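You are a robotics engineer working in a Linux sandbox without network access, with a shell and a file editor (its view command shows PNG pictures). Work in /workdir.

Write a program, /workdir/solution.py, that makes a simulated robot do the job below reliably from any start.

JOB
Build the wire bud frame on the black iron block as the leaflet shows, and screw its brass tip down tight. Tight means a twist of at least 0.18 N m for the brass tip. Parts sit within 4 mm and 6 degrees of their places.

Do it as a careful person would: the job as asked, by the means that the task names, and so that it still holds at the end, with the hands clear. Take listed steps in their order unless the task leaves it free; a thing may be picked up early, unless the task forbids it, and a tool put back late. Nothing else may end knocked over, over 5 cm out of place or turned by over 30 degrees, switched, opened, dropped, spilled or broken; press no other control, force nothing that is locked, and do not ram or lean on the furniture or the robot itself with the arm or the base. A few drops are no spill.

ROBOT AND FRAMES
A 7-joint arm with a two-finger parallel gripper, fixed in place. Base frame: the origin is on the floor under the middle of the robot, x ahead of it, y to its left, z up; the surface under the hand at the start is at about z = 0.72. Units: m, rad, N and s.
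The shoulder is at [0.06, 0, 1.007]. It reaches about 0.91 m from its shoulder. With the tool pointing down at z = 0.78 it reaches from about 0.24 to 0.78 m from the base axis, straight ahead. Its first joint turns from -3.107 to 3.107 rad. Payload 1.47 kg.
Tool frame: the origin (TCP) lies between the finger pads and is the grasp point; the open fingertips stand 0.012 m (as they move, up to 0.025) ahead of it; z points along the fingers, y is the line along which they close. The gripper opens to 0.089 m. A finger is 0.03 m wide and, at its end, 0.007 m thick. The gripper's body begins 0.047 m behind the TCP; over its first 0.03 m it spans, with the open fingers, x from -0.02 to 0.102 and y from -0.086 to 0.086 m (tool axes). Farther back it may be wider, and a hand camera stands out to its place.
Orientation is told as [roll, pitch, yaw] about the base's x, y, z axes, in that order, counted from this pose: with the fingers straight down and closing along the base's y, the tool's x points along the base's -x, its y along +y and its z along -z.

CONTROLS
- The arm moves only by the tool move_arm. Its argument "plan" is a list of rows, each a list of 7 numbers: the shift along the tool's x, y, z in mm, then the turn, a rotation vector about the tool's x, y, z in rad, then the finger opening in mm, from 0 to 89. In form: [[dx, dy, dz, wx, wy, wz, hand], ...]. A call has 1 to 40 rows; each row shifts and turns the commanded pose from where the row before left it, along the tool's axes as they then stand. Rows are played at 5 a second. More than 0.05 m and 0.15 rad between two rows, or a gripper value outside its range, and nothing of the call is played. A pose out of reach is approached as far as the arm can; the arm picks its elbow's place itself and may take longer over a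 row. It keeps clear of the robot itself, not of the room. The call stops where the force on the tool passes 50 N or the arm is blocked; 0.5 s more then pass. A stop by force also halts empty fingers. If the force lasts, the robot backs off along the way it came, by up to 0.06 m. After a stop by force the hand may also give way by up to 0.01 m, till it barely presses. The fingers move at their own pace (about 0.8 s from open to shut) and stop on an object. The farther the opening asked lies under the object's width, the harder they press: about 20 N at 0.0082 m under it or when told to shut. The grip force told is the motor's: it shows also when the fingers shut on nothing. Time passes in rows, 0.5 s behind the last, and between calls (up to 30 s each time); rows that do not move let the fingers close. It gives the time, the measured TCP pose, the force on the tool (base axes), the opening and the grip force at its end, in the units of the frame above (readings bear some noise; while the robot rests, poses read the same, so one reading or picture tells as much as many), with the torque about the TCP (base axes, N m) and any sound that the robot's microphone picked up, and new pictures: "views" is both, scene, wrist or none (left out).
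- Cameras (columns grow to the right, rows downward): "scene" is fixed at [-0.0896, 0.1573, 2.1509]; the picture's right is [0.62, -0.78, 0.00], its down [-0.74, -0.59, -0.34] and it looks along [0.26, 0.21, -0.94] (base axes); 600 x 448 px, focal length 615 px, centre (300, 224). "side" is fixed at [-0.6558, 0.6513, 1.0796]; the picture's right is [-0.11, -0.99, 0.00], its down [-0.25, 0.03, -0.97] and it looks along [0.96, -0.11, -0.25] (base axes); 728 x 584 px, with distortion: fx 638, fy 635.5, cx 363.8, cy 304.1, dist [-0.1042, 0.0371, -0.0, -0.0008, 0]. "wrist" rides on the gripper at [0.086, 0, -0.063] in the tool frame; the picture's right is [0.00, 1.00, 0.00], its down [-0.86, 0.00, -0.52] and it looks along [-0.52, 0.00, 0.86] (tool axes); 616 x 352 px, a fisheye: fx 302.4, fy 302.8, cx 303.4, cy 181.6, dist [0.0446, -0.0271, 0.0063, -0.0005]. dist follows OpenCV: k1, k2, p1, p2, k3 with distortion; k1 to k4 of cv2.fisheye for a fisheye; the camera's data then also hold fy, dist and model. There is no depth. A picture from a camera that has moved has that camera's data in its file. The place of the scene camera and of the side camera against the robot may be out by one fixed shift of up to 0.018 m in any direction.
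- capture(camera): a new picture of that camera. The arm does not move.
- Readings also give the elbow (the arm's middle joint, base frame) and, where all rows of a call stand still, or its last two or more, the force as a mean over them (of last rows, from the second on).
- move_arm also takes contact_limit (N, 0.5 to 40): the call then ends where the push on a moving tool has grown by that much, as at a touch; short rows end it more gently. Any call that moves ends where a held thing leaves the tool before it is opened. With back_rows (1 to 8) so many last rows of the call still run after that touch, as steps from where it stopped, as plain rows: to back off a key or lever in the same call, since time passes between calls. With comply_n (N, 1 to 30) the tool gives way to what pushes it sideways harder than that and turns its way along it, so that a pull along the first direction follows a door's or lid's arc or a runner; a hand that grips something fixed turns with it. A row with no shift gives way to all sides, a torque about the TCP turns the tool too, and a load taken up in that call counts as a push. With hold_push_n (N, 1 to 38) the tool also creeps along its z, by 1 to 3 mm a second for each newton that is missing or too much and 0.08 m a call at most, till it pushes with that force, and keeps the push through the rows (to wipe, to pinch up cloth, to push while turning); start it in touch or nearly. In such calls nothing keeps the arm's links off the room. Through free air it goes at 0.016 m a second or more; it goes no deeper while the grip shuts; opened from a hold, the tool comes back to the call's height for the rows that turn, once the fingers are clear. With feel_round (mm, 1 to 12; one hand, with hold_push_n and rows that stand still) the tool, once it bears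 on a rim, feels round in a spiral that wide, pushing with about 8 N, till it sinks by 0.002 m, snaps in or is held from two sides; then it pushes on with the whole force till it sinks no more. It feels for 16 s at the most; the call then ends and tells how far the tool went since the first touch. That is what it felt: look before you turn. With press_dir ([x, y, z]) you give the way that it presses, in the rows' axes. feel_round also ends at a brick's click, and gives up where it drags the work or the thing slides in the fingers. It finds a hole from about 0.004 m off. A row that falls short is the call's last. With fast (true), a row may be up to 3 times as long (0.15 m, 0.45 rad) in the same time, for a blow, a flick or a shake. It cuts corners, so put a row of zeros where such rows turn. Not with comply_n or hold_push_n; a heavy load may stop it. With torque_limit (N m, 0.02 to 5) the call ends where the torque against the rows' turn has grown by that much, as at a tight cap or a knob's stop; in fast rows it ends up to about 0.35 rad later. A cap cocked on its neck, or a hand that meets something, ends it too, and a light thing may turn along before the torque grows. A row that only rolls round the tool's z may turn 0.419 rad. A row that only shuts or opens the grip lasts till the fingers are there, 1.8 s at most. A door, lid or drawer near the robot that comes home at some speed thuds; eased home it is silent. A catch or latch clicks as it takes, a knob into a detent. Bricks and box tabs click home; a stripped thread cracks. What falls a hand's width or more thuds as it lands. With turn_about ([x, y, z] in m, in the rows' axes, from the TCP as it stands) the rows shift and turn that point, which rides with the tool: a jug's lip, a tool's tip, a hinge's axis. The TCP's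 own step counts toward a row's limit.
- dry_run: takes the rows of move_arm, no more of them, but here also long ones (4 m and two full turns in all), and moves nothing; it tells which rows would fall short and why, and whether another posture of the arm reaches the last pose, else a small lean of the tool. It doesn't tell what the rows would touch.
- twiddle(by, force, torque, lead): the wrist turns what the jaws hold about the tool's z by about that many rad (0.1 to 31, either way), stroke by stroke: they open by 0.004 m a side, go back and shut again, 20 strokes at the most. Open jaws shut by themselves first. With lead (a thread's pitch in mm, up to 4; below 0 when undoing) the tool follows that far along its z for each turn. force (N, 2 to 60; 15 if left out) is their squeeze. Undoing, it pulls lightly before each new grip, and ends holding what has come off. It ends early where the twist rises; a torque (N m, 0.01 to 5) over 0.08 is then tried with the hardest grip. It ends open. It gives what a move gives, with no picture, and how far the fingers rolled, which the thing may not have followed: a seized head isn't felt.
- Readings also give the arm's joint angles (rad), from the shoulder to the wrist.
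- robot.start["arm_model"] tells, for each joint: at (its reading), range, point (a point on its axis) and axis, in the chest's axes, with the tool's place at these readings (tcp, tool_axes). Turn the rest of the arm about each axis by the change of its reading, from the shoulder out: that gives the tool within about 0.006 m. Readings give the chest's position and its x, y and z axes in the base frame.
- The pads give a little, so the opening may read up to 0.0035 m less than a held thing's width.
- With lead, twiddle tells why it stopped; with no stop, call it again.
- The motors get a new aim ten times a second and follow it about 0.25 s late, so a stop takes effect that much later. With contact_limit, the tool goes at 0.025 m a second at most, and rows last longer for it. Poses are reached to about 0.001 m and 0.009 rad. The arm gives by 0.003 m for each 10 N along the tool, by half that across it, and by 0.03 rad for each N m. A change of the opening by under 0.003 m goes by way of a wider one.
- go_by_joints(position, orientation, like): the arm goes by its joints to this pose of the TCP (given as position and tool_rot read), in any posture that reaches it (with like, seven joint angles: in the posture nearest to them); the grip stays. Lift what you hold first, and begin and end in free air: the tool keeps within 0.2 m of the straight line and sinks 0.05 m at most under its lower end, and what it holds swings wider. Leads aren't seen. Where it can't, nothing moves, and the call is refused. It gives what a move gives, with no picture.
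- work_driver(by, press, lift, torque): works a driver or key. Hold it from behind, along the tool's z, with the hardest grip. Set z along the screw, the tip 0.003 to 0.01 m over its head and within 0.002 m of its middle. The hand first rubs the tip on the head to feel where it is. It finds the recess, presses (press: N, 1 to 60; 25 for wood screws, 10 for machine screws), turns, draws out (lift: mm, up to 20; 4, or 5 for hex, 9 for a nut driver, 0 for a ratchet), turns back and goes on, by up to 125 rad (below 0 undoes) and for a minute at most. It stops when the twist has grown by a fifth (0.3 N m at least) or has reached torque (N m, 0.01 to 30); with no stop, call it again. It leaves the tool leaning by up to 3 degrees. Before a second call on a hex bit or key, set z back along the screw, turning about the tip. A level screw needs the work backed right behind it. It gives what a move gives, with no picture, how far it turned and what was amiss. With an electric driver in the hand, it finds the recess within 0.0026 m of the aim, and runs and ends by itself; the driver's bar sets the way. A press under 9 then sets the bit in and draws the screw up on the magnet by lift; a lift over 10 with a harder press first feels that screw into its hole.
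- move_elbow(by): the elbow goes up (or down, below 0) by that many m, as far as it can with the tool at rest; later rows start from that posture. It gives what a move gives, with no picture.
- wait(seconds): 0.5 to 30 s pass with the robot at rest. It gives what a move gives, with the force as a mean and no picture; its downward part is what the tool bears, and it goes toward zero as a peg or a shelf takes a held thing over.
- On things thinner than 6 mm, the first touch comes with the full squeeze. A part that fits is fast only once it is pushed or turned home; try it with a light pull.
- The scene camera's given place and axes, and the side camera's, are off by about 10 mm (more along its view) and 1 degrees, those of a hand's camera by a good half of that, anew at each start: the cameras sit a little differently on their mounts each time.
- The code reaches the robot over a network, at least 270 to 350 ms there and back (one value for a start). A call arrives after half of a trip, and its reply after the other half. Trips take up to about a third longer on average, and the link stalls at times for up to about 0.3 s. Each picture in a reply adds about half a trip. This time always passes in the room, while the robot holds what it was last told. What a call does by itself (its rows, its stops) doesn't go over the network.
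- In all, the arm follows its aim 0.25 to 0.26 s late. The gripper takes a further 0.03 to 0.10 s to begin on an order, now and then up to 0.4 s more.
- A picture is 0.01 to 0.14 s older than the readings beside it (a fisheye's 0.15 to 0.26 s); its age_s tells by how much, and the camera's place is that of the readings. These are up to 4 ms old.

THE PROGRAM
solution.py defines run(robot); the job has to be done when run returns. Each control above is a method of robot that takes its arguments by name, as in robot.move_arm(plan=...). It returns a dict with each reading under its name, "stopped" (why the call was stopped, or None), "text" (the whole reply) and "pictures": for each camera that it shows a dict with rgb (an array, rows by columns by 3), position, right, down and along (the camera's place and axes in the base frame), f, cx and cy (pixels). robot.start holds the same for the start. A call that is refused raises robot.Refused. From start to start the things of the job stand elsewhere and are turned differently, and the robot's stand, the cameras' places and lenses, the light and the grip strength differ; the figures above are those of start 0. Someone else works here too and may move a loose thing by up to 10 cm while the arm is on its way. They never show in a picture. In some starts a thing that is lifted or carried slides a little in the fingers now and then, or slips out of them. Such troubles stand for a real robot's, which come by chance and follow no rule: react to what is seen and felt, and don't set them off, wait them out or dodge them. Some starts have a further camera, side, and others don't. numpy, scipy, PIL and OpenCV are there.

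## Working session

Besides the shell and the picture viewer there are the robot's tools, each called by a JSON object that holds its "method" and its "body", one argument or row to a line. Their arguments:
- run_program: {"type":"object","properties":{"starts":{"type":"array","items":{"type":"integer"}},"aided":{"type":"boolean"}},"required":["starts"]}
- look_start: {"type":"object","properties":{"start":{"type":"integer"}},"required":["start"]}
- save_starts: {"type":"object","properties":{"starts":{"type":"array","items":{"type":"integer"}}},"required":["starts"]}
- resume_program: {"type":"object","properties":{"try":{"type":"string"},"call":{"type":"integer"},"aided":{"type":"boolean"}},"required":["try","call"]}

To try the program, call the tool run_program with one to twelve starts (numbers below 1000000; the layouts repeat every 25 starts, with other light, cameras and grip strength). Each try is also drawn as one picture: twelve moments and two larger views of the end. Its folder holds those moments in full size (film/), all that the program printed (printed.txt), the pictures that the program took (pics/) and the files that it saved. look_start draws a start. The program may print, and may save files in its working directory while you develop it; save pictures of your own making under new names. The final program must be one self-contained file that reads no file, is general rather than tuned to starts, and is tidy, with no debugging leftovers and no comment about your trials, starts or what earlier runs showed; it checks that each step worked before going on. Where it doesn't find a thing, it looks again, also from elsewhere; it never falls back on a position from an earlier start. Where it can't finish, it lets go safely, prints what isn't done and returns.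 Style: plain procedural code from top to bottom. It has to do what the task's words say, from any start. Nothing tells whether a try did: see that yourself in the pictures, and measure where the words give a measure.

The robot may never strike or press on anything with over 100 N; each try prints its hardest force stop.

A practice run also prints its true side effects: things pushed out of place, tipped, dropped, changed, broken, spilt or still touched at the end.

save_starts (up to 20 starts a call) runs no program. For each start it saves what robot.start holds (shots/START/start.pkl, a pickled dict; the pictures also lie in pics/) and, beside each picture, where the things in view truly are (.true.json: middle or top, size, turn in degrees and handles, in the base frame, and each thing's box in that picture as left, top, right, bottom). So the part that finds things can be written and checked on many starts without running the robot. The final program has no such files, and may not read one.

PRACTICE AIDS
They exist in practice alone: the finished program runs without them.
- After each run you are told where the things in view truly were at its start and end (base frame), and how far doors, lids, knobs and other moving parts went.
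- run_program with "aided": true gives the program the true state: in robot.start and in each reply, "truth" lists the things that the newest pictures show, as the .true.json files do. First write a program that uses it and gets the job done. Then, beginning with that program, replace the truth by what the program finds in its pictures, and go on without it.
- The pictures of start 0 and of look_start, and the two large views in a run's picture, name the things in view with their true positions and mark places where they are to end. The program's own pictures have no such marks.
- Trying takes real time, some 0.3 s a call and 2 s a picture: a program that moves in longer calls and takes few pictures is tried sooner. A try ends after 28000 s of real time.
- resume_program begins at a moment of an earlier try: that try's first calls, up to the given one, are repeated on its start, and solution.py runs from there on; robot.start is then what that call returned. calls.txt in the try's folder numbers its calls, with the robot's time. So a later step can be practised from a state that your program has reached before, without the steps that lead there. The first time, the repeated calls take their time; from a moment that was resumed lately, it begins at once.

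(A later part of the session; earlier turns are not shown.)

```bash
cd /workdir; cat > tab.py <<'E'
import json,pickle,numpy as np
def things(s):
    d=pickle.load(open(f'/workdir/shots/{s}/start.pkl','rb'))
    th={}
    for c in d['pictures']:
        for t in json.load(open(f'/workdir/shots/{s}/pics/000_{c}.true.json'))['things']:
            th[(t['name'],tuple(t['centre']))]=t
    return d,list(th.values())
if __name__=='__main__':
  for s in range(40):
    d,T=things(s)
    g=lambda n:[t for t in T if t['name']==n]
    b=np.array(g('iron block')[0]['centre'][:2])
    ribs=g('wire rib')
    a=np.radians(np.round(np.mean([r['yaw'] for r in ribs])/45)*45)
    R=np.array([[np.cos(a),np.sin(a)],[-np.sin(a),np.cos(a)]])
    sh=np.array([.06,0])
    o=f"{s:2d} a{np.degrees(a):.0f} nr{len(ribs)} {'side' if 'side' in d['pictures'] else '-'} blk r{np.linalg.norm(b-sh):.2f} ({(R@(b-sh))[0]:.2f},{(R@(b-sh))[1]:.2f}) y{(g('iron block')[0]['yaw']-np.degrees(a)+22.5)%45-22.5:.0f}"
    for n,k in (('woven wire band','band'),('large twisted hoop','LH'),('crown cup','cup'),('brass tip','tip')):
        if g(n):
            t=g(n)[0];p=np.array(t['centre'][:2]);q=R@(p-b)
            o+=f" | {k} {q[0]:.3f},{q[1]:.3f} r{np.linalg.norm(p-sh):.2f}"
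            if k in('cup','tip'):o+=f" z{t['centre'][2]} t{t['tilt']}"
    print(o)
E
python3 tab.py; cat shots/1/pics/000_wrist.json shots/2/pics/000_wrist.json;  python3 -c "
from tab import *
for s in range(12):
    d,T=things(s); print(d['chest position'],d['chest axes'],d['finger_gap'], d['joint angles'], {k:v for k,v in d['pictures']['wrist'].items() if k in ('f','cx','cy','fy','dist')})
print(set(t['name'] for s in range(40) for t in things(s)[1]))
for n in ('wire rib','crown cup','brass tip','iron block','woven wire band','large twisted hoop','small twisted hoop'): print(n,set(tuple(t['size']) for s in range(40) for t in things(s)[1] if t['name']==n))
"
```

```text
 0 a45 nr8 side blk r0.55 (0.52,0.20) y-3 | band -0.032,0.377 r0.75 | LH -0.030,-0.366 r0.51 | cup 0.005,-0.532 r0.62 z0.731 t0 | tip -0.146,-0.328 r0.39 z0.742 t24
 1 a45 nr8 side blk r0.53 (0.52,-0.05) y-9 | band 0.008,0.402 r0.64 | LH 0.001,-0.392 r0.68 | cup 0.001,-0.382 r0.68 z0.74 t0 | tip 0.204,-0.203 r0.77 z0.738 t0
 2 a0 nr8 side blk r0.60 (0.60,-0.03) y7 | band -0.028,0.374 r0.67 | LH -0.029,-0.372 r0.70 | cup -0.137,-0.571 r0.76 z0.731 t0 | tip -0.080,-0.500 r0.74 z0.742 t24
 3 a45 nr8 side blk r0.51 (0.49,0.15) y-3 | band 0.056,0.387 r0.77 | LH 0.039,-0.370 r0.57 | cup 0.150,-0.146 r0.64 z0.738 t13 | tip 0.117,-0.541 r0.72 z0.738 t0
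 4 a-0 nr8 side blk r0.53 (0.53,0.02) y0 | band -0.026,0.392 r0.65 | LH -0.027,-0.372 r0.62 | cup -0.014,-0.548 r0.74 z0.731 t0 | tip -0.134,-0.553 r0.67 z0.738 t0
 5 a0 nr8 side blk r0.57 (0.57,0.02) y-1 | band 0.029,0.378 r0.72 | LH 0.044,-0.381 r0.71 | cup 0.137,-0.141 r0.72 z0.74 t0 | tip -0.042,-0.157 r0.55 z0.747 t0
 6 a45 nr8 side blk r0.61 (0.61,-0.04) y13 | band -0.032,0.385 r0.67 | LH -0.034,-0.397 r0.72 | cup -0.137,-0.061 r0.48 z0.731 t0 | tip 0.091,-0.211 r0.74 z0.733 t89
 7 a0 nr8 side blk r0.60 (0.60,-0.03) y-6 | band -0.027,0.381 r0.67 | LH -0.027,-0.379 r0.70 | cup -0.057,-0.557 r0.80 z0.731 t0 | tip -0.065,-0.482 r0.74 z0.747 t0
 8 a45 nr8 side blk r0.63 (0.63,-0.08) y-2 | band -0.049,0.375 r0.65 | LH -0.042,-0.387 r0.75 | cup -0.138,-0.107 r0.53 z0.736 t12 | tip -0.088,-0.542 r0.82 z0.738 t0
 9 a45 nr8 side blk r0.58 (0.57,0.10) y7 | band -0.001,0.404 r0.76 | LH 0.016,-0.368 r0.64 | cup -0.106,-0.284 r0.50 z0.735 t13 | tip -0.112,-0.359 r0.53 z0.738 t0
10 a-0 nr8 side blk r0.51 (0.51,0.02) y-16 | band 0.013,0.386 r0.66 | LH 0.007,-0.402 r0.65 | cup -0.002,-0.528 r0.72 z0.736 t13 | tip -0.067,-0.198 r0.48 z0.747 t0
11 a45 nr8 side blk r0.54 (0.53,0.06) y7 | band 0.004,0.383 r0.70 | LH 0.004,-0.377 r0.62 | cup -0.057,-0.518 r0.66 z0.731 t0 | tip 0.139,-0.235 r0.70 z0.738 t0
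12 a45 nr8 side blk r0.59 (0.57,-0.15) y-8 | band -0.039,0.414 r0.59 | LH -0.037,-0.366 r0.75 | cup -0.160,-0.161 r0.52 z0.735 t13 | tip -0.070,-0.544 r0.86 z0.738 t0
13 a0 nr8 side blk r0.64 (0.64,-0.01) y0 | band -0.040,0.414 r0.72 | LH -0.019,-0.355 r0.72 | cup 0.074,-0.209 r0.74 z0.74 t0 | tip -0.134,-0.347 r0.61 z0.738 t0
14 a-0 nr8 side blk r0.48 (0.47,-0.09) y-17 | band -0.005,0.395 r0.56 | LH -0.005,-0.373 r0.66 | cup -0.068,-0.543 r0.75 z0.731 t0 | tip 0.073,-0.578 r0.86 z0.738 t0
15 a-45 nr8 side blk r0.59 (0.59,0.02) y3 | band -0.015,0.391 r0.70 | LH 0.007,-0.362 r0.69 | cup 0.082,-0.170 r0.69 z0.74 t0 | tip -0.017,-0.542 r0.77 z0.738 t0
16 a45 nr8 side blk r0.62 (0.62,0.02) y3 | band -0.029,0.383 r0.71 | LH -0.037,-0.393 r0.69 | cup 0.078,-0.175 r0.71 z0.737 t15 | tip -0.058,-0.585 r0.80 z0.738 t0
17 a0 nr8 side blk r0.53 (0.53,0.03) y-3 | band -0.027,0.379 r0.65 | LH -0.009,-0.394 r0.64 | cup -0.082,-0.519 r0.67 z0.736 t14 | tip 0.081,-0.216 r0.64 z0.747 t0
18 a45 nr8 side blk r0.56 (0.54,0.15) y-6 | band -0.006,0.409 r0.78 | LH -0.008,-0.366 r0.58 | cup 0.021,-0.523 r0.68 z0.731 t0 | tip -0.141,-0.287 r0.43 z0.738 t0
19 a0 nr8 side blk r0.61 (0.61,0.06) y-7 | band -0.053,0.405 r0.72 | LH -0.037,-0.373 r0.65 | cup 0.074,-0.140 r0.68 z0.737 t16 | tip -0.166,-0.305 r0.50 z0.738 t0
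20 a45 nr8 side blk r0.55 (0.55,-0.00) y5 | band -0.028,0.414 r0.66 | LH -0.014,-0.365 r0.65 | cup 0.016,-0.541 r0.79 z0.731 t0 | tip -0.107,-0.518 r0.68 z0.738 t0
21 a0 nr8 side blk r0.51 (0.50,-0.07) y0 | band -0.033,0.370 r0.56 | LH -0.033,-0.398 r0.66 | cup -0.137,-0.118 r0.41 z0.736 t12 | tip -0.167,-0.395 r0.57 z0.738 t0
22 a-0 nr8 side blk r0.54 (0.51,0.16) y-2 | band -0.037,0.389 r0.73 | LH -0.055,-0.370 r0.50 | cup -0.079,-0.545 r0.58 z0.731 t0 | tip 0.039,-0.177 r0.55 z0.747 t0
23 a45 nr8 side blk r0.53 (0.52,0.12) y-3 | band -0.035,0.390 r0.70 | LH -0.030,-0.388 r0.56 | cup 0.086,-0.268 r0.62 z0.737 t14 | tip -0.151,-0.447 r0.49 z0.738 t0
24 a0 nr8 side blk r0.61 (0.61,-0.09) y0 | band -0.058,0.395 r0.63 | LH -0.051,-0.398 r0.74 | cup 0.054,-0.137 r0.70 z0.738 t16 | tip -0.125,-0.266 r0.60 z0.747 t0
25 a45 nr8 side blk r0.55 (0.52,0.20) y-3 | band -0.032,0.377 r0.75 | LH -0.030,-0.366 r0.51 | cup 0.005,-0.532 r0.62 z0.731 t0 | tip -0.146,-0.328 r0.39 z0.742 t24
26 a45 nr8 side blk r0.53 (0.52,-0.05) y-9 | band 0.008,0.402 r0.64 | LH 0.001,-0.392 r0.68 | cup 0.001,-0.382 r0.68 z0.74 t0 | tip 0.204,-0.203 r0.77 z0.738 t0
27 a0 nr8 side blk r0.60 (0.60,-0.03) y7 | band -0.028,0.374 r0.67 | LH -0.029,-0.372 r0.70 | cup -0.137,-0.571 r0.76 z0.731 t0 | tip -0.080,-0.500 r0.74 z0.742 t24
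28 a45 nr8 side blk r0.51 (0.49,0.15) y-3 | band 0.056,0.387 r0.77 | LH 0.039,-0.370 r0.57 | cup 0.150,-0.146 r0.64 z0.738 t13 | tip 0.117,-0.541 r0.72 z0.738 t0
29 a-0 nr8 side blk r0.53 (0.53,0.02) y0 | band -0.026,0.392 r0.65 | LH -0.027,-0.372 r0.62 | cup -0.014,-0.548 r0.74 z0.731 t0 | tip -0.134,-0.553 r0.67 z0.738 t0
30 a0 nr8 side blk r0.57 (0.57,0.02) y-1 | band 0.029,0.378 r0.72 | LH 0.044,-0.381 r0.71 | cup 0.137,-0.141 r0.72 z0.74 t0 | tip -0.042,-0.157 r0.55 z0.747 t0
31 a45 nr8 side blk r0.61 (0.61,-0.04) y13 | band -0.032,0.385 r0.67 | LH -0.034,-0.397 r0.72 | cup -0.137,-0.061 r0.48 z0.731 t0 | tip 0.091,-0.211 r0.74 z0.733 t89
32 a0 nr8 side blk r0.60 (0.60,-0.03) y-6 | band -0.027,0.381 r0.67 | LH -0.027,-0.379 r0.70 | cup -0.057,-0.557 r0.80 z0.731 t0 | tip -0.065,-0.482 r0.74 z0.747 t0
33 a45 nr8 side blk r0.63 (0.63,-0.08) y-3 | band -0.049,0.374 r0.65 | LH -0.042,-0.387 r0.75 | cup -0.138,-0.107 r0.53 z0.736 t12 | tip -0.088,-0.542 r0.82 z0.738 t0
34 a45 nr8 side blk r0.58 (0.57,0.10) y7 | band -0.001,0.404 r0.76 | LH 0.016,-0.368 r0.64 | cup -0.106,-0.284 r0.50 z0.735 t13 | tip -0.112,-0.359 r0.53 z0.738 t0
35 a-0 nr8 side blk r0.51 (0.51,0.02) y-16 | band 0.013,0.386 r0.66 | LH 0.007,-0.402 r0.65 | cup -0.002,-0.528 r0.72 z0.736 t13 | tip -0.067,-0.198 r0.48 z0.747 t0
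36 a45 nr8 side blk r0.54 (0.53,0.06) y7 | band 0.004,0.383 r0.70 | LH 0.004,-0.377 r0.62 | cup -0.057,-0.518 r0.66 z0.731 t0 | tip 0.139,-0.235 r0.70 z0.738 t0
37 a45 nr8 side blk r0.59 (0.57,-0.15) y-8 | band -0.039,0.414 r0.59 | LH -0.037,-0.366 r0.75 | cup -0.160,-0.161 r0.52 z0.735 t13 | tip -0.070,-0.544 r0.86 z0.738 t0
38 a0 nr8 side blk r0.64 (0.64,-0.01) y0 | band -0.040,0.414 r0.72 | LH -0.019,-0.355 r0.72 | cup 0.074,-0.209 r0.74 z0.74 t0 | tip -0.134,-0.347 r0.61 z0.738 t0
39 a-0 nr8 side blk r0.48 (0.47,-0.09) y-17 | band -0.005,0.395 r0.56 | LH -0.005,-0.373 r0.66 | cup -0.068,-0.543 r0.75 z0.731 t0 | tip 0.073,-0.578 r0.86 z0.738 t0
{"position": [0.3257, 0.2708, 1.0874], "right": [0.0012, 1.0, -0.0], "down": [0.856, -0.0011, 0.517], "along": [0.517, -0.0007, -0.856], "f": 302.4, "cx": 303.4, "cy": 181.6, "fy": 302.8, "dist": [0.0446, -0.0271, 0.0063, -0.0005], "model": "fisheye", "age_s": 0.195}{"position": [0.254, -0.23, 1.0499], "right": [0.0007, 1.0, 0.0009], "down": [0.8567, -0.0011, 0.5158], "along": [0.5158, 0.0004, -0.8567], "f": 302.4, "cx": 303.4, "cy": 181.6, "fy": 302.8, "dist": [0.0446, -0.0271, 0.0063, -0.0005], "model": "fisheye", "age_s": 0.177}[-0.0001, 0.0001, 1.007] [[1.0, -0.0002, 0.0], [0.0002, 1.0, 0.0], [0.0, 0.0, 1.0]] 0.0887 [1.368, -0.113, 0.038, 2.035, 0.005, 1.22, -1.737] {'f': 302.4, 'cx': 303.4, 'cy': 181.6, 'fy': 302.8, 'dist': array([ 0.0446, -0.0271,  0.0063, -0.0005])}
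[0.0, 0.0, 1.0071] [[1.0, -0.0002, 0.0], [0.0002, 1.0, 0.0], [0.0, 0.0, 1.0]] 0.0889 [0.66, -0.113, -0.005, 1.998, 0.0, 1.255, -2.485] {'f': 302.4, 'cx': 303.4, 'cy': 181.6, 'fy': 302.8, 'dist': array([ 0.0446, -0.0271,  0.0063, -0.0005])}
[0.0, 0.0001, 1.0071] [[1.0, 0.0, 0.0], [0.0, 1.0, 0.0], [0.0, 0.0, 1.0]] 0.0886 [-0.777, -0.377, 0.08, 2.354, 0.031, 1.162, 2.428] {'f': 302.4, 'cx': 303.4, 'cy': 181.6, 'fy': 302.8, 'dist': array([ 0.0446, -0.0271,  0.0063, -0.0005])}
[0.0001, -0.0002, 1.0069] [[1.0, -0.0002, 0.0], [0.0002, 1.0, 0.0], [0.0, 0.0, 1.0]] 0.0889 [1.834, 0.101, 0.012, 1.642, -0.002, 1.398, -1.295] {'f': 302.4, 'cx': 303.4, 'cy': 181.6, 'fy': 302.8, 'dist': array([ 0.0446, -0.0271,  0.0063, -0.0005])}
[-0.0002, 0.0001, 1.007] [[1.0, 0.0, 0.0], [0.0, 1.0, 0.0], [0.0, 0.0, 1.0]] 0.0888 [1.585, -0.696, -1.025, 1.984, -0.579, 1.567, -2.456] {'f': 302.4, 'cx': 303.4, 'cy': 181.6, 'fy': 302.8, 'dist': array([ 0.0446, -0.0271,  0.0063, -0.0005])}
[-0.0001, 0.0, 1.0072] [[1.0, 0.0, 0.0], [0.0, 1.0, 0.0], [0.0, 0.0, 1.0]] 0.089 [-0.815, -0.204, 0.407, 1.979, 0.082, 1.353, 2.707] {'f': 302.4, 'cx': 303.4, 'cy': 181.6, 'fy': 302.8, 'dist': array([ 0.0446, -0.0271,  0.0063, -0.0005])}
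[-0.0, -0.0001, 1.0071] [[1.0, -0.0002, 0.0], [0.0002, 1.0, 0.0], [0.0, 0.0, 1.0]] 0.0888 [0.935, -0.094, 0.007, 2.079, 0.0, 1.157, -2.199] {'f': 302.4, 'cx': 303.4, 'cy': 181.6, 'fy': 302.8, 'dist': array([ 0.0446, -0.0271,  0.0063, -0.0005])}
[0.0, 0.0001, 1.0068] [[1.0, 0.0, 0.0], [0.0, 1.0, 0.0], [0.0, 0.0, 1.0]] 0.0889 [-0.983, -0.052, 0.003, 1.944, 0.0, 1.25, 2.162] {'f': 302.4, 'cx': 303.4, 'cy': 181.6, 'fy': 302.8, 'dist': array([ 0.0446, -0.0271,  0.0063, -0.0005])}
[-0.0001, -0.0001, 1.007] [[1.0, 0.0, 0.0], [0.0, 1.0, 0.0], [0.0, 0.0, 1.0]] 0.0885 [1.344, 0.072, 0.003, 1.887, 0.0, 1.183, -1.796] {'f': 302.4, 'cx': 303.4, 'cy': 181.6, 'fy': 302.8, 'dist': array([ 0.0446, -0.0271,  0.0063, -0.0005])}
[0.0001, 0.0, 1.007] [[1.0, -0.0002, 0.0], [0.0002, 1.0, 0.0], [0.0, 0.0, 1.0]] 0.0887 [0.869, -0.239, -0.267, 1.957, -0.063, 1.415, -2.522] {'f': 302.4, 'cx': 303.4, 'cy': 181.6, 'fy': 302.8, 'dist': array([ 0.0446, -0.0271,  0.0063, -0.0005])}
[-0.0001, -0.0, 1.0071] [[1.0, 0.0, 0.0], [0.0, 1.0, 0.0], [0.0, 0.0, 1.0]] 0.089 [-0.593, 0.026, -0.031, 1.899, 0.0, 1.216, 2.515] {'f': 302.4, 'cx': 303.4, 'cy': 181.6, 'fy': 302.8, 'dist': array([ 0.0446, -0.0271,  0.0063, -0.0005])}
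[0.0001, 0.0001, 1.0071] [[1.0, -0.0002, 0.0], [0.0002, 1.0, 0.0], [0.0, 0.0, 1.0]] 0.089 [1.014, -0.176, 0.007, 2.145, 0.002, 1.173, -2.121] {'f': 302.4, 'cx': 303.4, 'cy': 181.6, 'fy': 302.8, 'dist': array([ 0.0446, -0.0271,  0.0063, -0.0005])}
{'parts board', 'large twisted hoop', 'iron block', 'wire rib', 'woven wire band', 'small twisted hoop', 'wire S-hook', 'crown cup', 'brass tip', 'long piece of binding wire'}
wire rib {(0.087, 0.003, 0.234)}
crown cup {(0.05, 0.05, 0.022)}
brass tip {(0.026, 0.026, 0.036)}
iron block {(0.14, 0.14, 0.257)}
woven wire band {(0.184, 0.184, 0.023)}
large twisted hoop {(0.151, 0.151, 0.007)}
small twisted hoop {(0.079, 0.079, 0.007)}
```

```bash
cd /workdir; python3 -c "
from tab import *
d,T=things(4)
print({k:v for k,v in d['pictures']['wrist'].items() if k!='rgb'})
print(d['arm_model'])
for t in T: print(t)
"
mkdir -p dev
cat > dev/base0.py <<'E'
import numpy as np, cv2, pickle, time
from scipy.spatial.transform import Rotation as Rot
R0=np.diag([-1.,1.,-1.])
def rv(v): return Rot.from_rotvec(v).as_matrix()
def lg(R): return Rot.from_matrix(R).as_rotvec()
def pose(r): return np.array(r['position'],float), Rot.from_euler('xyz',r['tool_rot']).as_matrix()@R0
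def rpy(R): return Rot.from_matrix(R@R0.T).as_euler('xyz').tolist()
CAMP=np.array([.0866,0,-.0627]); CAMR=np.array([[0,1,0],[-.856,0,-.517],[-.517,0,.856]]).T
CAMR=Rot.from_matrix(CAMR).as_matrix()
def tool_for_cam(c,target,down):
    z=np.array(target,float)-c; z/=np.linalg.norm(z)
    y=np.array(down,float); y=y-z*(y@z); y/=np.linalg.norm(y)
    Rc=np.stack([np.cross(y,z),y,z],1)
    R=Rc@CAMR.T
    return np.array(c)-R@CAMP,R
def frame(yaw,tilt=0):
    return rv([0,0,yaw])@rv([0,-tilt,0])@R0
LOG=[]
class A: pass
def init(robot):
    A.robot=robot;A.r=robot.start;A.hand=89.
def go(p,R,hand=None,views='none',step=.04,astep=.13,hold=2,**kw):
    p0,Rr=pose(A.r); p=np.array(p,float)
    if hand is not None:A.hand=hand
    w=lg(Rr.T@R); n=max(1,int(np.ceil(max(np.linalg.norm(p-p0)/step,np.linalg.norm(w)/astep))))
    rows=[]
    for i in range(n):
        Ri=Rr@rv(w*i/n)
        rows.append([*(Ri.T@(p-p0)/n*1000),*(w/n),A.hand])
    rows+=[[0,0,0,0,0,0,A.hand]]*hold
    rows=[[float(x) for x in r] for r in rows]
    while rows:
        c,rows=rows[:40],rows[40:]
        A.r=A.robot.move_arm(plan=c,views=views if not rows else 'none',**kw)
        if A.r['stopped']:break
    q,Q=pose(A.r)
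    print('go',np.round(p,4),'err',np.round((q-p)*1000,1),np.round(lg(R.T@Q),4),'stop',A.r['stopped'],'F',A.r['wrist_force'],'gap',A.r['finger_gap'],'q',A.r['joint angles'],'t',A.r['time_s'])
    LOG.append(A.r)
    return A.r
def save(name='log.pkl'):
    pickle.dump([dict(r) for r in LOG],open(name,'wb'))
E
cat > dev/e1.py <<'E'
def run(robot):
    init(robot)
    b=np.array([.594,.02,.76])
    r=go([.5,.02,1.08],frame(0),views='wrist'); print(r['text']); print(r.keys())
    # leaflet
    p,R=tool_for_cam(np.array([.60,.02,1.12]),[.82,.02,.83],[1,0,-1]); 
    go([.55,.02,1.1],frame(0),views='wrist')
    go([.60,.02,1.06],frame(0,0.2),views='wrist')
    go([.50,.02,1.06],frame(0,0.5),views='wrist')
    go([.46,.02,1.0],frame(0,0.5),views='wrist')
    go([.46,.02,.92],frame(0,0.5),views='wrist')
    go([.50,.02,.86],frame(0,0.3),views='wrist')
    go([.44,.02,.90],frame(0,0.6),views='wrist')
    go([.44,.06,.88],frame(0.8,0.6),views='wrist')
    go([.48,.07,.86],frame(1.0,0.7),views='wrist')
    go([.44,.07,.9],frame(0.5,0.5),views='wrist')
    go([.44,.07,1.05],frame(0.5,0.0),views='wrist')
    go([.56,.07,1.05],frame(1.57,0.0),views='wrist')
    go([.56,.07,1.02],frame(1.57,0.3),views='wrist')
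    save()
E
cat dev/base0.py dev/e1.py > solution.py
```

```text
{'position': array([0.3725, 0.0654, 1.1293]), 'right': array([2.8e-03, 1.0e+00, 7.0e-04]), 'down': array([ 0.8556, -0.0027,  0.5176]), 'along': array([ 5.176e-01, -8.000e-04, -8.556e-01]), 'f': 302.4, 'cx': 303.4, 'cy': 181.6, 'fy': 302.8, 'dist': array([ 0.0446, -0.0271,  0.0063, -0.0005]), 'model': 'fisheye', 'age_s': 0.235}
{'at': [1.58389, -0.69639, -1.02451, 1.98392, -0.57997, 1.56713, -2.45533], 'range': [[-3.05433, 3.05433], [-2.02458, 2.05949], [-3.05433, 3.05433], [-0.05236, 3.15905], [-3.05433, 3.05433], [-1.65806, 3.10669], [-3.05433, 3.05433]], 'point': [[0.06, 0.0, 0.0], [0.06, 0.0, 0.0], [0.0625, -0.1879, 0.2248], [0.1071, -0.1664, 0.2423], [0.3993, 0.0176, 0.3061], [0.3993, 0.0176, 0.3061], [0.4582, 0.0657, 0.2092]], 'axis': [[0.0, 0.0, 1.0], [-0.9999, -0.0132, 0.0], [0.0084, -0.6414, 0.7672], [-0.5281, 0.6486, 0.5481], [0.7743, 0.6328, -0.0028], [-0.6328, 0.7743, 0.0001], [0.0005, 0.0006, -1.0]], 'slides': [False, False, False, False, False, False, False], 'tcp': [0.4583, 0.0658, 0.0594], 'tool_axes': [[-1.0, 0.0012, -0.0005], [0.0012, 1.0, 0.0006], [0.0005, 0.0006, -1.0]]}
{'name': 'iron block', 'centre': [0.594, 0.02, 0.848], 'size': [0.14, 0.14, 0.257], 'yaw': -90.0, 'tilt': 0, 'foot_top_z': [0.72, 0.977], 'box': [311, 166, 391, 330]}
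{'name': 'wire rib', 'centre': [0.551, 0.169, 0.846], 'size': [0.087, 0.003, 0.234], 'yaw': -2.0, 'tilt': 2, 'foot_top_z': [0.729, 0.963], 'box': [261, 165, 310, 280]}
{'name': 'wire rib', 'centre': [0.553, 0.211, 0.846], 'size': [0.087, 0.003, 0.234], 'yaw': -2.0, 'tilt': 2, 'foot_top_z': [0.729, 0.963], 'box': [252, 162, 301, 274]}
{'name': 'wire rib', 'centre': [0.554, 0.253, 0.846], 'size': [0.087, 0.003, 0.234], 'yaw': -2.0, 'tilt': 2, 'foot_top_z': [0.729, 0.963], 'box': [244, 157, 292, 267]}
{'name': 'wire rib', 'centre': [0.556, 0.295, 0.846], 'size': [0.087, 0.003, 0.234], 'yaw': -2.0, 'tilt': 2, 'foot_top_z': [0.729, 0.963], 'box': [236, 154, 283, 261]}
{'name': 'wire rib', 'centre': [0.563, -0.11, 0.846], 'size': [0.087, 0.003, 0.234], 'yaw': -1.0, 'tilt': 2, 'foot_top_z': [0.729, 0.963], 'box': [351, 198, 401, 336]}
{'name': 'wire rib', 'centre': [0.563, -0.152, 0.846], 'size': [0.087, 0.003, 0.234], 'yaw': -1.0, 'tilt': 2, 'foot_top_z': [0.729, 0.963], 'box': [366, 204, 417, 346]}
{'name': 'wire rib', 'centre': [0.562, -0.194, 0.846], 'size': [0.087, 0.003, 0.234], 'yaw': -1.0, 'tilt': 2, 'foot_top_z': [0.729, 0.963], 'box': [383, 211, 434, 358]}
{'name': 'wire rib', 'centre': [0.561, -0.236, 0.846], 'size': [0.087, 0.003, 0.234], 'yaw': -1.0, 'tilt': 2, 'foot_top_z': [0.729, 0.963], 'box': [401, 219, 452, 371]}
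{'name': 'woven wire band', 'centre': [0.568, 0.412, 0.74], 'size': [0.184, 0.184, 0.023], 'yaw': -92.0, 'tilt': 0, 'foot_top_z': [0.728, 0.752], 'box': [206, 228, 290, 264]}
{'name': 'large twisted hoop', 'centre': [0.567, -0.352, 0.744], 'size': [0.151, 0.151, 0.007], 'yaw': -91.0, 'tilt': 0, 'foot_top_z': [0.74, 0.747], 'box': [425, 370, 543, 436]}
{'name': 'small twisted hoop', 'centre': [0.568, 0.412, 0.744], 'size': [0.079, 0.079, 0.007], 'yaw': -92.0, 'tilt': 0, 'foot_top_z': [0.74, 0.747], 'box': [231, 237, 266, 250]}
{'name': 'crown cup', 'centre': [0.58, -0.528, 0.731], 'size': [0.05, 0.05, 0.022], 'yaw': -71.0, 'tilt': 0, 'foot_top_z': [0.72, 0.742], 'box': [574, 458, 623, 502]}
{'name': 'brass tip', 'centre': [0.46, -0.533, 0.738], 'size': [0.026, 0.026, 0.036], 'yaw': 49.0, 'tilt': 0, 'foot_top_z': [0.72, 0.756], 'box': [509, 504, 538, 542]}
{'name': 'long piece of binding wire', 'centre': [0.709, 0.145, 0.721], 'corners': [[0.708, 0.44, 0.721], [0.708, 0.44, 0.721], [0.701, -0.15, 0.721], [0.701, -0.15, 0.721]], 'top_z': 0.721, 'box': [300, 239, 462, 333]}
{'name': 'parts board', 'centre': [0.565, 0.322, 0.733], 'size': [0.38, 0.2, 0.027], 'yaw': -92.0, 'tilt': 0, 'foot_top_z': [0.72, 0.747], 'box': [192, 231, 349, 306]}
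```

{"method": "run_program", "body": {
  "starts": [4],
  "aided": true
}}

```text
start 4: the program ran to its end; ended at 27 s after 14 calls; force stops 0; side effects: none; picture: runs/003_start4/film.png
truly, at the start (base frame, m): iron block middle [0.594, 0.02, 0.848], turned -90.0 degrees; wire rib middle [0.551, 0.169, 0.846], turned -2.0 degrees; wire rib middle [0.553, 0.211, 0.846], turned -2.0 degrees; wire rib middle [0.554, 0.253, 0.846], turned -2.0 degrees; wire rib middle [0.556, 0.295, 0.846], turned -2.0 degrees; wire rib middle [0.563, -0.11, 0.846], turned -1.0 degrees; wire rib middle [0.563, -0.152, 0.846], turned -1.0 degrees; wire rib middle [0.562, -0.194, 0.846], turned -1.0 degrees; wire rib middle [0.561, -0.236, 0.846], turned -1.0 degrees; woven wire band middle [0.568, 0.412, 0.74], turned -92.0 degrees; large twisted hoop middle [0.567, -0.352, 0.744], turned -91.0 degrees; small twisted hoop middle [0.568, 0.412, 0.744], turned -92.0 degrees; crown cup middle [0.58, -0.528, 0.731], turned -71.0 degrees; brass tip middle [0.46, -0.533, 0.738], turned 49.0 degrees; long piece of binding wire middle [0.709, 0.145, 0.721]; parts board middle [0.565, 0.322, 0.733], turned -92.0 degrees
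truly, at the end (base frame, m): iron block middle [0.594, 0.02, 0.848], turned -90.0 degrees; wire rib middle [0.551, 0.169, 0.846], turned -2.0 degrees; wire rib middle [0.553, 0.211, 0.846], turned -2.0 degrees; wire rib middle [0.554, 0.253, 0.846], turned -2.0 degrees; wire rib middle [0.556, 0.295, 0.846], turned -2.0 degrees; wire rib middle [0.563, -0.11, 0.846], turned -1.0 degrees; wire rib middle [0.563, -0.152, 0.846], turned -1.0 degrees; wire rib middle [0.562, -0.194, 0.846], turned -1.0 degrees; wire rib middle [0.561, -0.236, 0.846], turned -1.0 degrees; woven wire band middle [0.568, 0.412, 0.74], turned -92.0 degrees; large twisted hoop middle [0.567, -0.352, 0.744], turned -91.0 degrees; small twisted hoop middle [0.568, 0.412, 0.744], turned -92.0 degrees; crown cup middle [0.58, -0.528, 0.731], turned -71.0 degrees; brass tip middle [0.46, -0.533, 0.738], turned 49.0 degrees; long piece of binding wire middle [0.709, 0.145, 0.721]; parts board middle [0.565, 0.322, 0.733], turned -92.0 degrees
[[1.0, 0.0, 0.0], [0.0, 1.0, 0.0], [0.0, 0.0, 1.0]]
dict_keys(['stopped', 'text', 'time_s', 'position', 'tool_rot', 'wrist_force', 'mean force', 'ft_torque', 'finger_gap', 'grasp_force', 'joint angles', 'elbow', "joints allow a turn about the tool's z of", 'chest position', 'chest axes', 'truth', 'pictures'])
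go [0.55 0.02 1.1 ] err [-0.5  0.2 -0.1] [0.    0.    0.002] stop None F [-0.1, -0.2, -0.3] gap 0.0888 q [1.922, -0.583, -1.433, 1.569, -0.578, 1.648, -2.674] t 3.3
go [0.6  0.02 1.06] err [0.4 0.4 0.5] [-0.003  -0.003  -0.0049] stop None F [-0.2, -0.5, 0.0] gap 0.0888 q [1.881, -0.632, -1.452, 1.733, -0.726, 1.332, -2.63] t 5.2
go [0.5  0.02 1.06] err [-0.5 -0.1  0.1] [0.003  0.003  0.0018] stop None F [-0.4, 0.4, -0.2] gap 0.0888 q [1.232, -0.88, -0.867, 2.347, -0.965, 1.098, -2.391] t 7.2
go [0.46 0.02 1.  ] err [ 0.3 -0.7  0. ] [-0.0014 -0.003  -0.0044] stop None F [-0.7, -0.8, 0.4] gap 0.0888 q [1.119, -0.988, -0.871, 2.587, -1.079, 1.018, -2.314] t 9.0
go [0.46 0.02 0.92] err [-0.4  0.6  0.6] [ 0.0016 -0.     -0.0026] stop None F [-0.1, 0.3, 0.0] gap 0.0888 q [1.129, -0.894, -1.08, 2.7, -1.299, 0.806, -2.187] t 11.0
go [0.5  0.02 0.86] err [ 1.  -0.4 -1.4] [0.0026 0.003  0.0019] stop None F [0.2, 0.1, 0.9] gap 0.0888 q [1.531, -0.731, -1.477, 2.475, -1.19, 0.784, -2.26] t 12.8
go [0.44 0.02 0.9 ] err [ 0.3 -0.9  0.9] [-0.0003 -0.003   0.0025] stop None F [-0.1, -0.4, -0.2] gap 0.0888 q [0.984, -0.88, -1.08, 2.834, -1.524, 0.651, -2.04] t 14.8
go [0.44 0.06 0.88] err [-0.5 -0.4 -2.1] [-0.0046  0.0048  0.0182] stop None F [0.6, -0.7, -0.5] gap 0.0888 q [1.274, -1.667, -1.44, 2.728, -1.522, 1.117, -3.06] t 18.4
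go [0.48 0.07 0.86] err [-40.5 -10.5  17.9] [0.1176 0.103  0.1788] stop None F [-0.4, -0.3, 1.0] gap 0.0888 q [1.274, -1.665, -1.44, 2.728, -1.522, 1.117, -3.058] t 19.6
go [0.44 0.07 0.9 ] err [-0.2 -0.3  0.3] [-0.0005 -0.008  -0.0009] stop None F [-0.5, -0.6, -0.3] gap 0.0888 q [1.395, -1.525, -1.271, 2.733, -1.531, 1.204, -2.601] t 21.6
go [0.44 0.07 1.05] err [ 1.3  0.8 -0.4] [-0.002  0.007  0.001] stop None F [0.1, -0.1, 0.2] gap 0.0888 q [1.829, -1.058, -0.995, 2.032, -0.84, 1.785, -2.686] t 23.9
go [0.56 0.07 1.05] err [-56.3   0.3  -0.2] [ 3.00e-04 -9.30e-03  5.04e-01] stop None F [0.8, -1.3, 0.5] gap 0.0888 q [2.604, -1.74, -0.548, 1.772, -1.562, 2.594, -3.063] t 25.9
go [0.56 0.07 1.02] err [-56.8   0.5  30.2] [0.0764 0.299  0.5011] stop None F [0.0, 1.1, 0.7] gap 0.0888 q [2.606, -1.731, -0.555, 1.766, -1.56, 2.599, -3.06] t 27.1
```

```bash
cd /workdir; ls runs/003_start4 runs/003_start4/pics runs/003_start4/film; head -30 runs/003_start4/printed.txt; cat runs/003_start4/calls.txt | cut -c1-200
cat > dev/mont.py <<'E'
import sys,cv2,numpy as np,glob
def mont(files,cols,scale,out):
    ims=[cv2.imread(f) for f in files]
    h,w=ims[0].shape[:2]
    res=[]
    for f,i in zip(files,ims):
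        i=cv2.resize(i,(int(w*scale),int(h*scale)),interpolation=cv2.INTER_CUBIC if scale>1 else cv2.INTER_AREA)
        cv2.putText(i,f.split('/')[-1][:-4],(4,16),0,.55,(0,255,255),2); res.append(i)
    while len(res)%cols:res.append(np.zeros_like(res[0]))
    cv2.imwrite(out,np.vstack([np.hstack(res[i:i+cols]) for i in range(0,len(res),cols)]))
if __name__=='__main__':
    mont(sys.argv[4:],int(sys.argv[1]),float(sys.argv[2]),sys.argv[3])
E
python3 dev/mont.py 3 1 v/a.png runs/003_start4/pics/*wrist.png
```

```text
runs/003_start4:
calls.txt
film
film.png
log.pkl
pics
printed.txt
solution.py

runs/003_start4/film:
00_0s.png
01_0s.png
02_5s.png
03_5s.png
04_11s.png
05_11s.png
06_19s.png
07_19s.png
08_24s.png
09_24s.png
10_27s.png
11_27s.png

runs/003_start4/pics:
000_scene.json
000_scene.png
000_side.json
000_side.png
000_wrist.json
000_wrist.png
001_wrist.json
001_wrist.png
002_wrist.json
002_wrist.png
003_wrist.json
003_wrist.png
005_wrist.json
005_wrist.png
006_wrist.json
006_wrist.png
007_wrist.json
007_wrist.png
009_wrist.json
009_wrist.png
010_wrist.json
010_wrist.png
011_wrist.json
011_wrist.png
013_wrist.json
013_wrist.png
014_wrist.json
014_wrist.png
015_wrist.json
015_wrist.png
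017_wrist.json
017_wrist.png
018_wrist.json
018_wrist.png
go [0.5  0.02 1.08] err [-0.1  0.3 -0.4] [0.    0.    0.002] stop None F [0.4, -0.1, 0.1] gap 0.0888 q [1.649, -0.656, -1.173, 1.822, -0.597, 1.6, -2.595] t 1.5
time_s: 1.5
position: [0.4999, 0.0203, 1.0796]
tool_rot: [0.0, 0.0, -0.002]
wrist_force: [0.4, -0.1, 0.1]
mean force: [0.44, -0.6, 0.39]
ft_torque: [-0.04, 0.07, 0.01]
finger_gap: 0.0888
grasp_force: 0.1
joint angles: [1.649, -0.656, -1.173, 1.822, -0.597, 1.6, -2.595]
elbow: [0.1211, -0.1566, 1.2539]
joints allow a turn about the tool's z of: [6.109, -0.873]
chest position: [-0.0002, 0.0001, 1.007]
chest axes: [[1.0, 0.0, 0.0], [0.0, 1.0, 0.0], [0.0, 0.0, 1.0]]
dict_keys(['stopped', 'text', 'time_s', 'position', 'tool_rot', 'wrist_force', 'mean force', 'ft_torque', 'finger_gap', 'grasp_force', 'joint angles', 'elbow', "joints allow a turn about the tool's z of", 'chest position', 'chest axes', 'truth', 'pictures'])
go [0.55 0.02 1.1 ] err [-0.5  0.2 -0.1] [0.    0.    0.002] stop None F [-0.1, -0.2, -0.3] gap 0.0888 q [1.922, -0.583, -1.433, 1.569, -0.578, 1.648, -2.674] t 3.3
go [0.6  0.02 1.06] err [0.4 0.4 0.5] [-0.003  -0.003  -0.0049] stop None F [-0.2, -0.5, 0.0] gap 0.0888 q [1.881, -0.632, -1.452, 1.733, -0.726, 1.332, -2.63] t 5.2
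go [0.5  0.02 1.06] err [-0.5 -0.1  0.1] [0.003  0.003  0.0018] stop None F [-0.4, 0.4, -0.2] gap 0.0888 q [1.232, -0.88, -0.867, 2.347, -0.965, 1.098, -2.391] t 7.2
go [0.46 0.02 1.  ] err [ 0.3 -0.7  0. ] [-0.0014 -0.003  -0.0044] stop None F [-0.7, -0.8, 0.4] gap 0.0888 q [1.119, -0.988, -0.871, 2.587, -1.079, 1.018, -2.314] t 9.0
go [0.46 0.02 0.92] err [-0.4  0.6  0.6] [ 0.0016 -0.     -0.0026] stop None F [-0.1, 0.3, 0.0] gap 0.0888 q [1.129, -0.894, -1.08, 2.7, -1.299, 0.806, -2.187] t 11.0
go [0.5  0.02 0.86] err [ 1.  -0.4 -1.4] [0.0026 0.003  0.0019] stop None F [0.2, 0.1, 0.9] gap 0.0888 q [1.531, -0.731, -1.477, 2.475, -1.19, 0.784, -2.26] t 12.8
go [0.44 0.02 0.9 ] err [ 0.3 -0.9  0.9] [-0.0003 -0.003   0.0025] stop None F [-0.1, -0.4, -0.2] gap 0.0888 q [0.984, -0.88, -1.08, 2.834, -1.524, 0.651, -2.04] t 14.8
go [0.44 0.06 0.88] err [-0.5 -0.4 -2.1] [-0.0046  0.0048  0.0182] stop None F [0.6, -0.7, -0.5] gap 0.0888 q [1.274, -1.667, -1.44, 2.728, -1.522, 1.117, -3.06] t 18.4
go [0.48 0.07 0.86] err [-40.5 -10.5  17.9] [0.1176 0.103  0.1788] stop None F [-0.4, -0.3, 1.0] gap 0.0888 q [1.274, -1.665, -1.44, 2.728, -1.522, 1.117, -3.058] t 19.6
go [0.44 0.07 0.9 ] err [-0.2 -0.3  0.3] [-0.0005 -0.008  -0.0009] stop None F [-0.5, -0.6, -0.3] gap 0.0888 q [1.395, -1.525, -1.271, 2.733, -1.531, 1.204, -2.601] t 21.6
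go [0.44 0.07 1.05] err [ 1.3  0.8 -0.4] [-0.002  0.007  0.001] stop None F [0.1, -0.1, 0.2] gap 0.0888 q [1.829, -1.058, -0.995, 2.032, -0.84, 1.785, -2.686] t 23.9
go [0.56 0.07 1.05] err [-56.3   0.3  -0.2] [ 3.00e-04 -9.30e-03  5.04e-01] stop None F [0.8, -1.3, 0.5] gap 0.0888 q [2.604, -1.74, -0.548, 1.772, -1.562, 2.594, -3.063] t 25.9
go [0.56 0.07 1.02] err [-56.8   0.5  30.2] [0.0764 0.299  0.5011] stop None F [0.0, 1.1, 0.7] gap 0.0888 q [2.606, -1.731, -0.555, 1.766, -1.56, 2.599, -3.06] t 27.1
1 1.5 s move_arm
2 3.3 s move_arm
3 5.2 s move_arm
4 7.2 s move_arm
5 9.0 s move_arm
6 11.0 s move_arm
7 12.8 s move_arm
8 14.8 s move_arm
9 18.4 s move_arm
10 19.6 s move_arm
11 21.6 s move_arm
12 23.9 s move_arm
13 25.9 s move_arm
14 27.1 s move_arm
```

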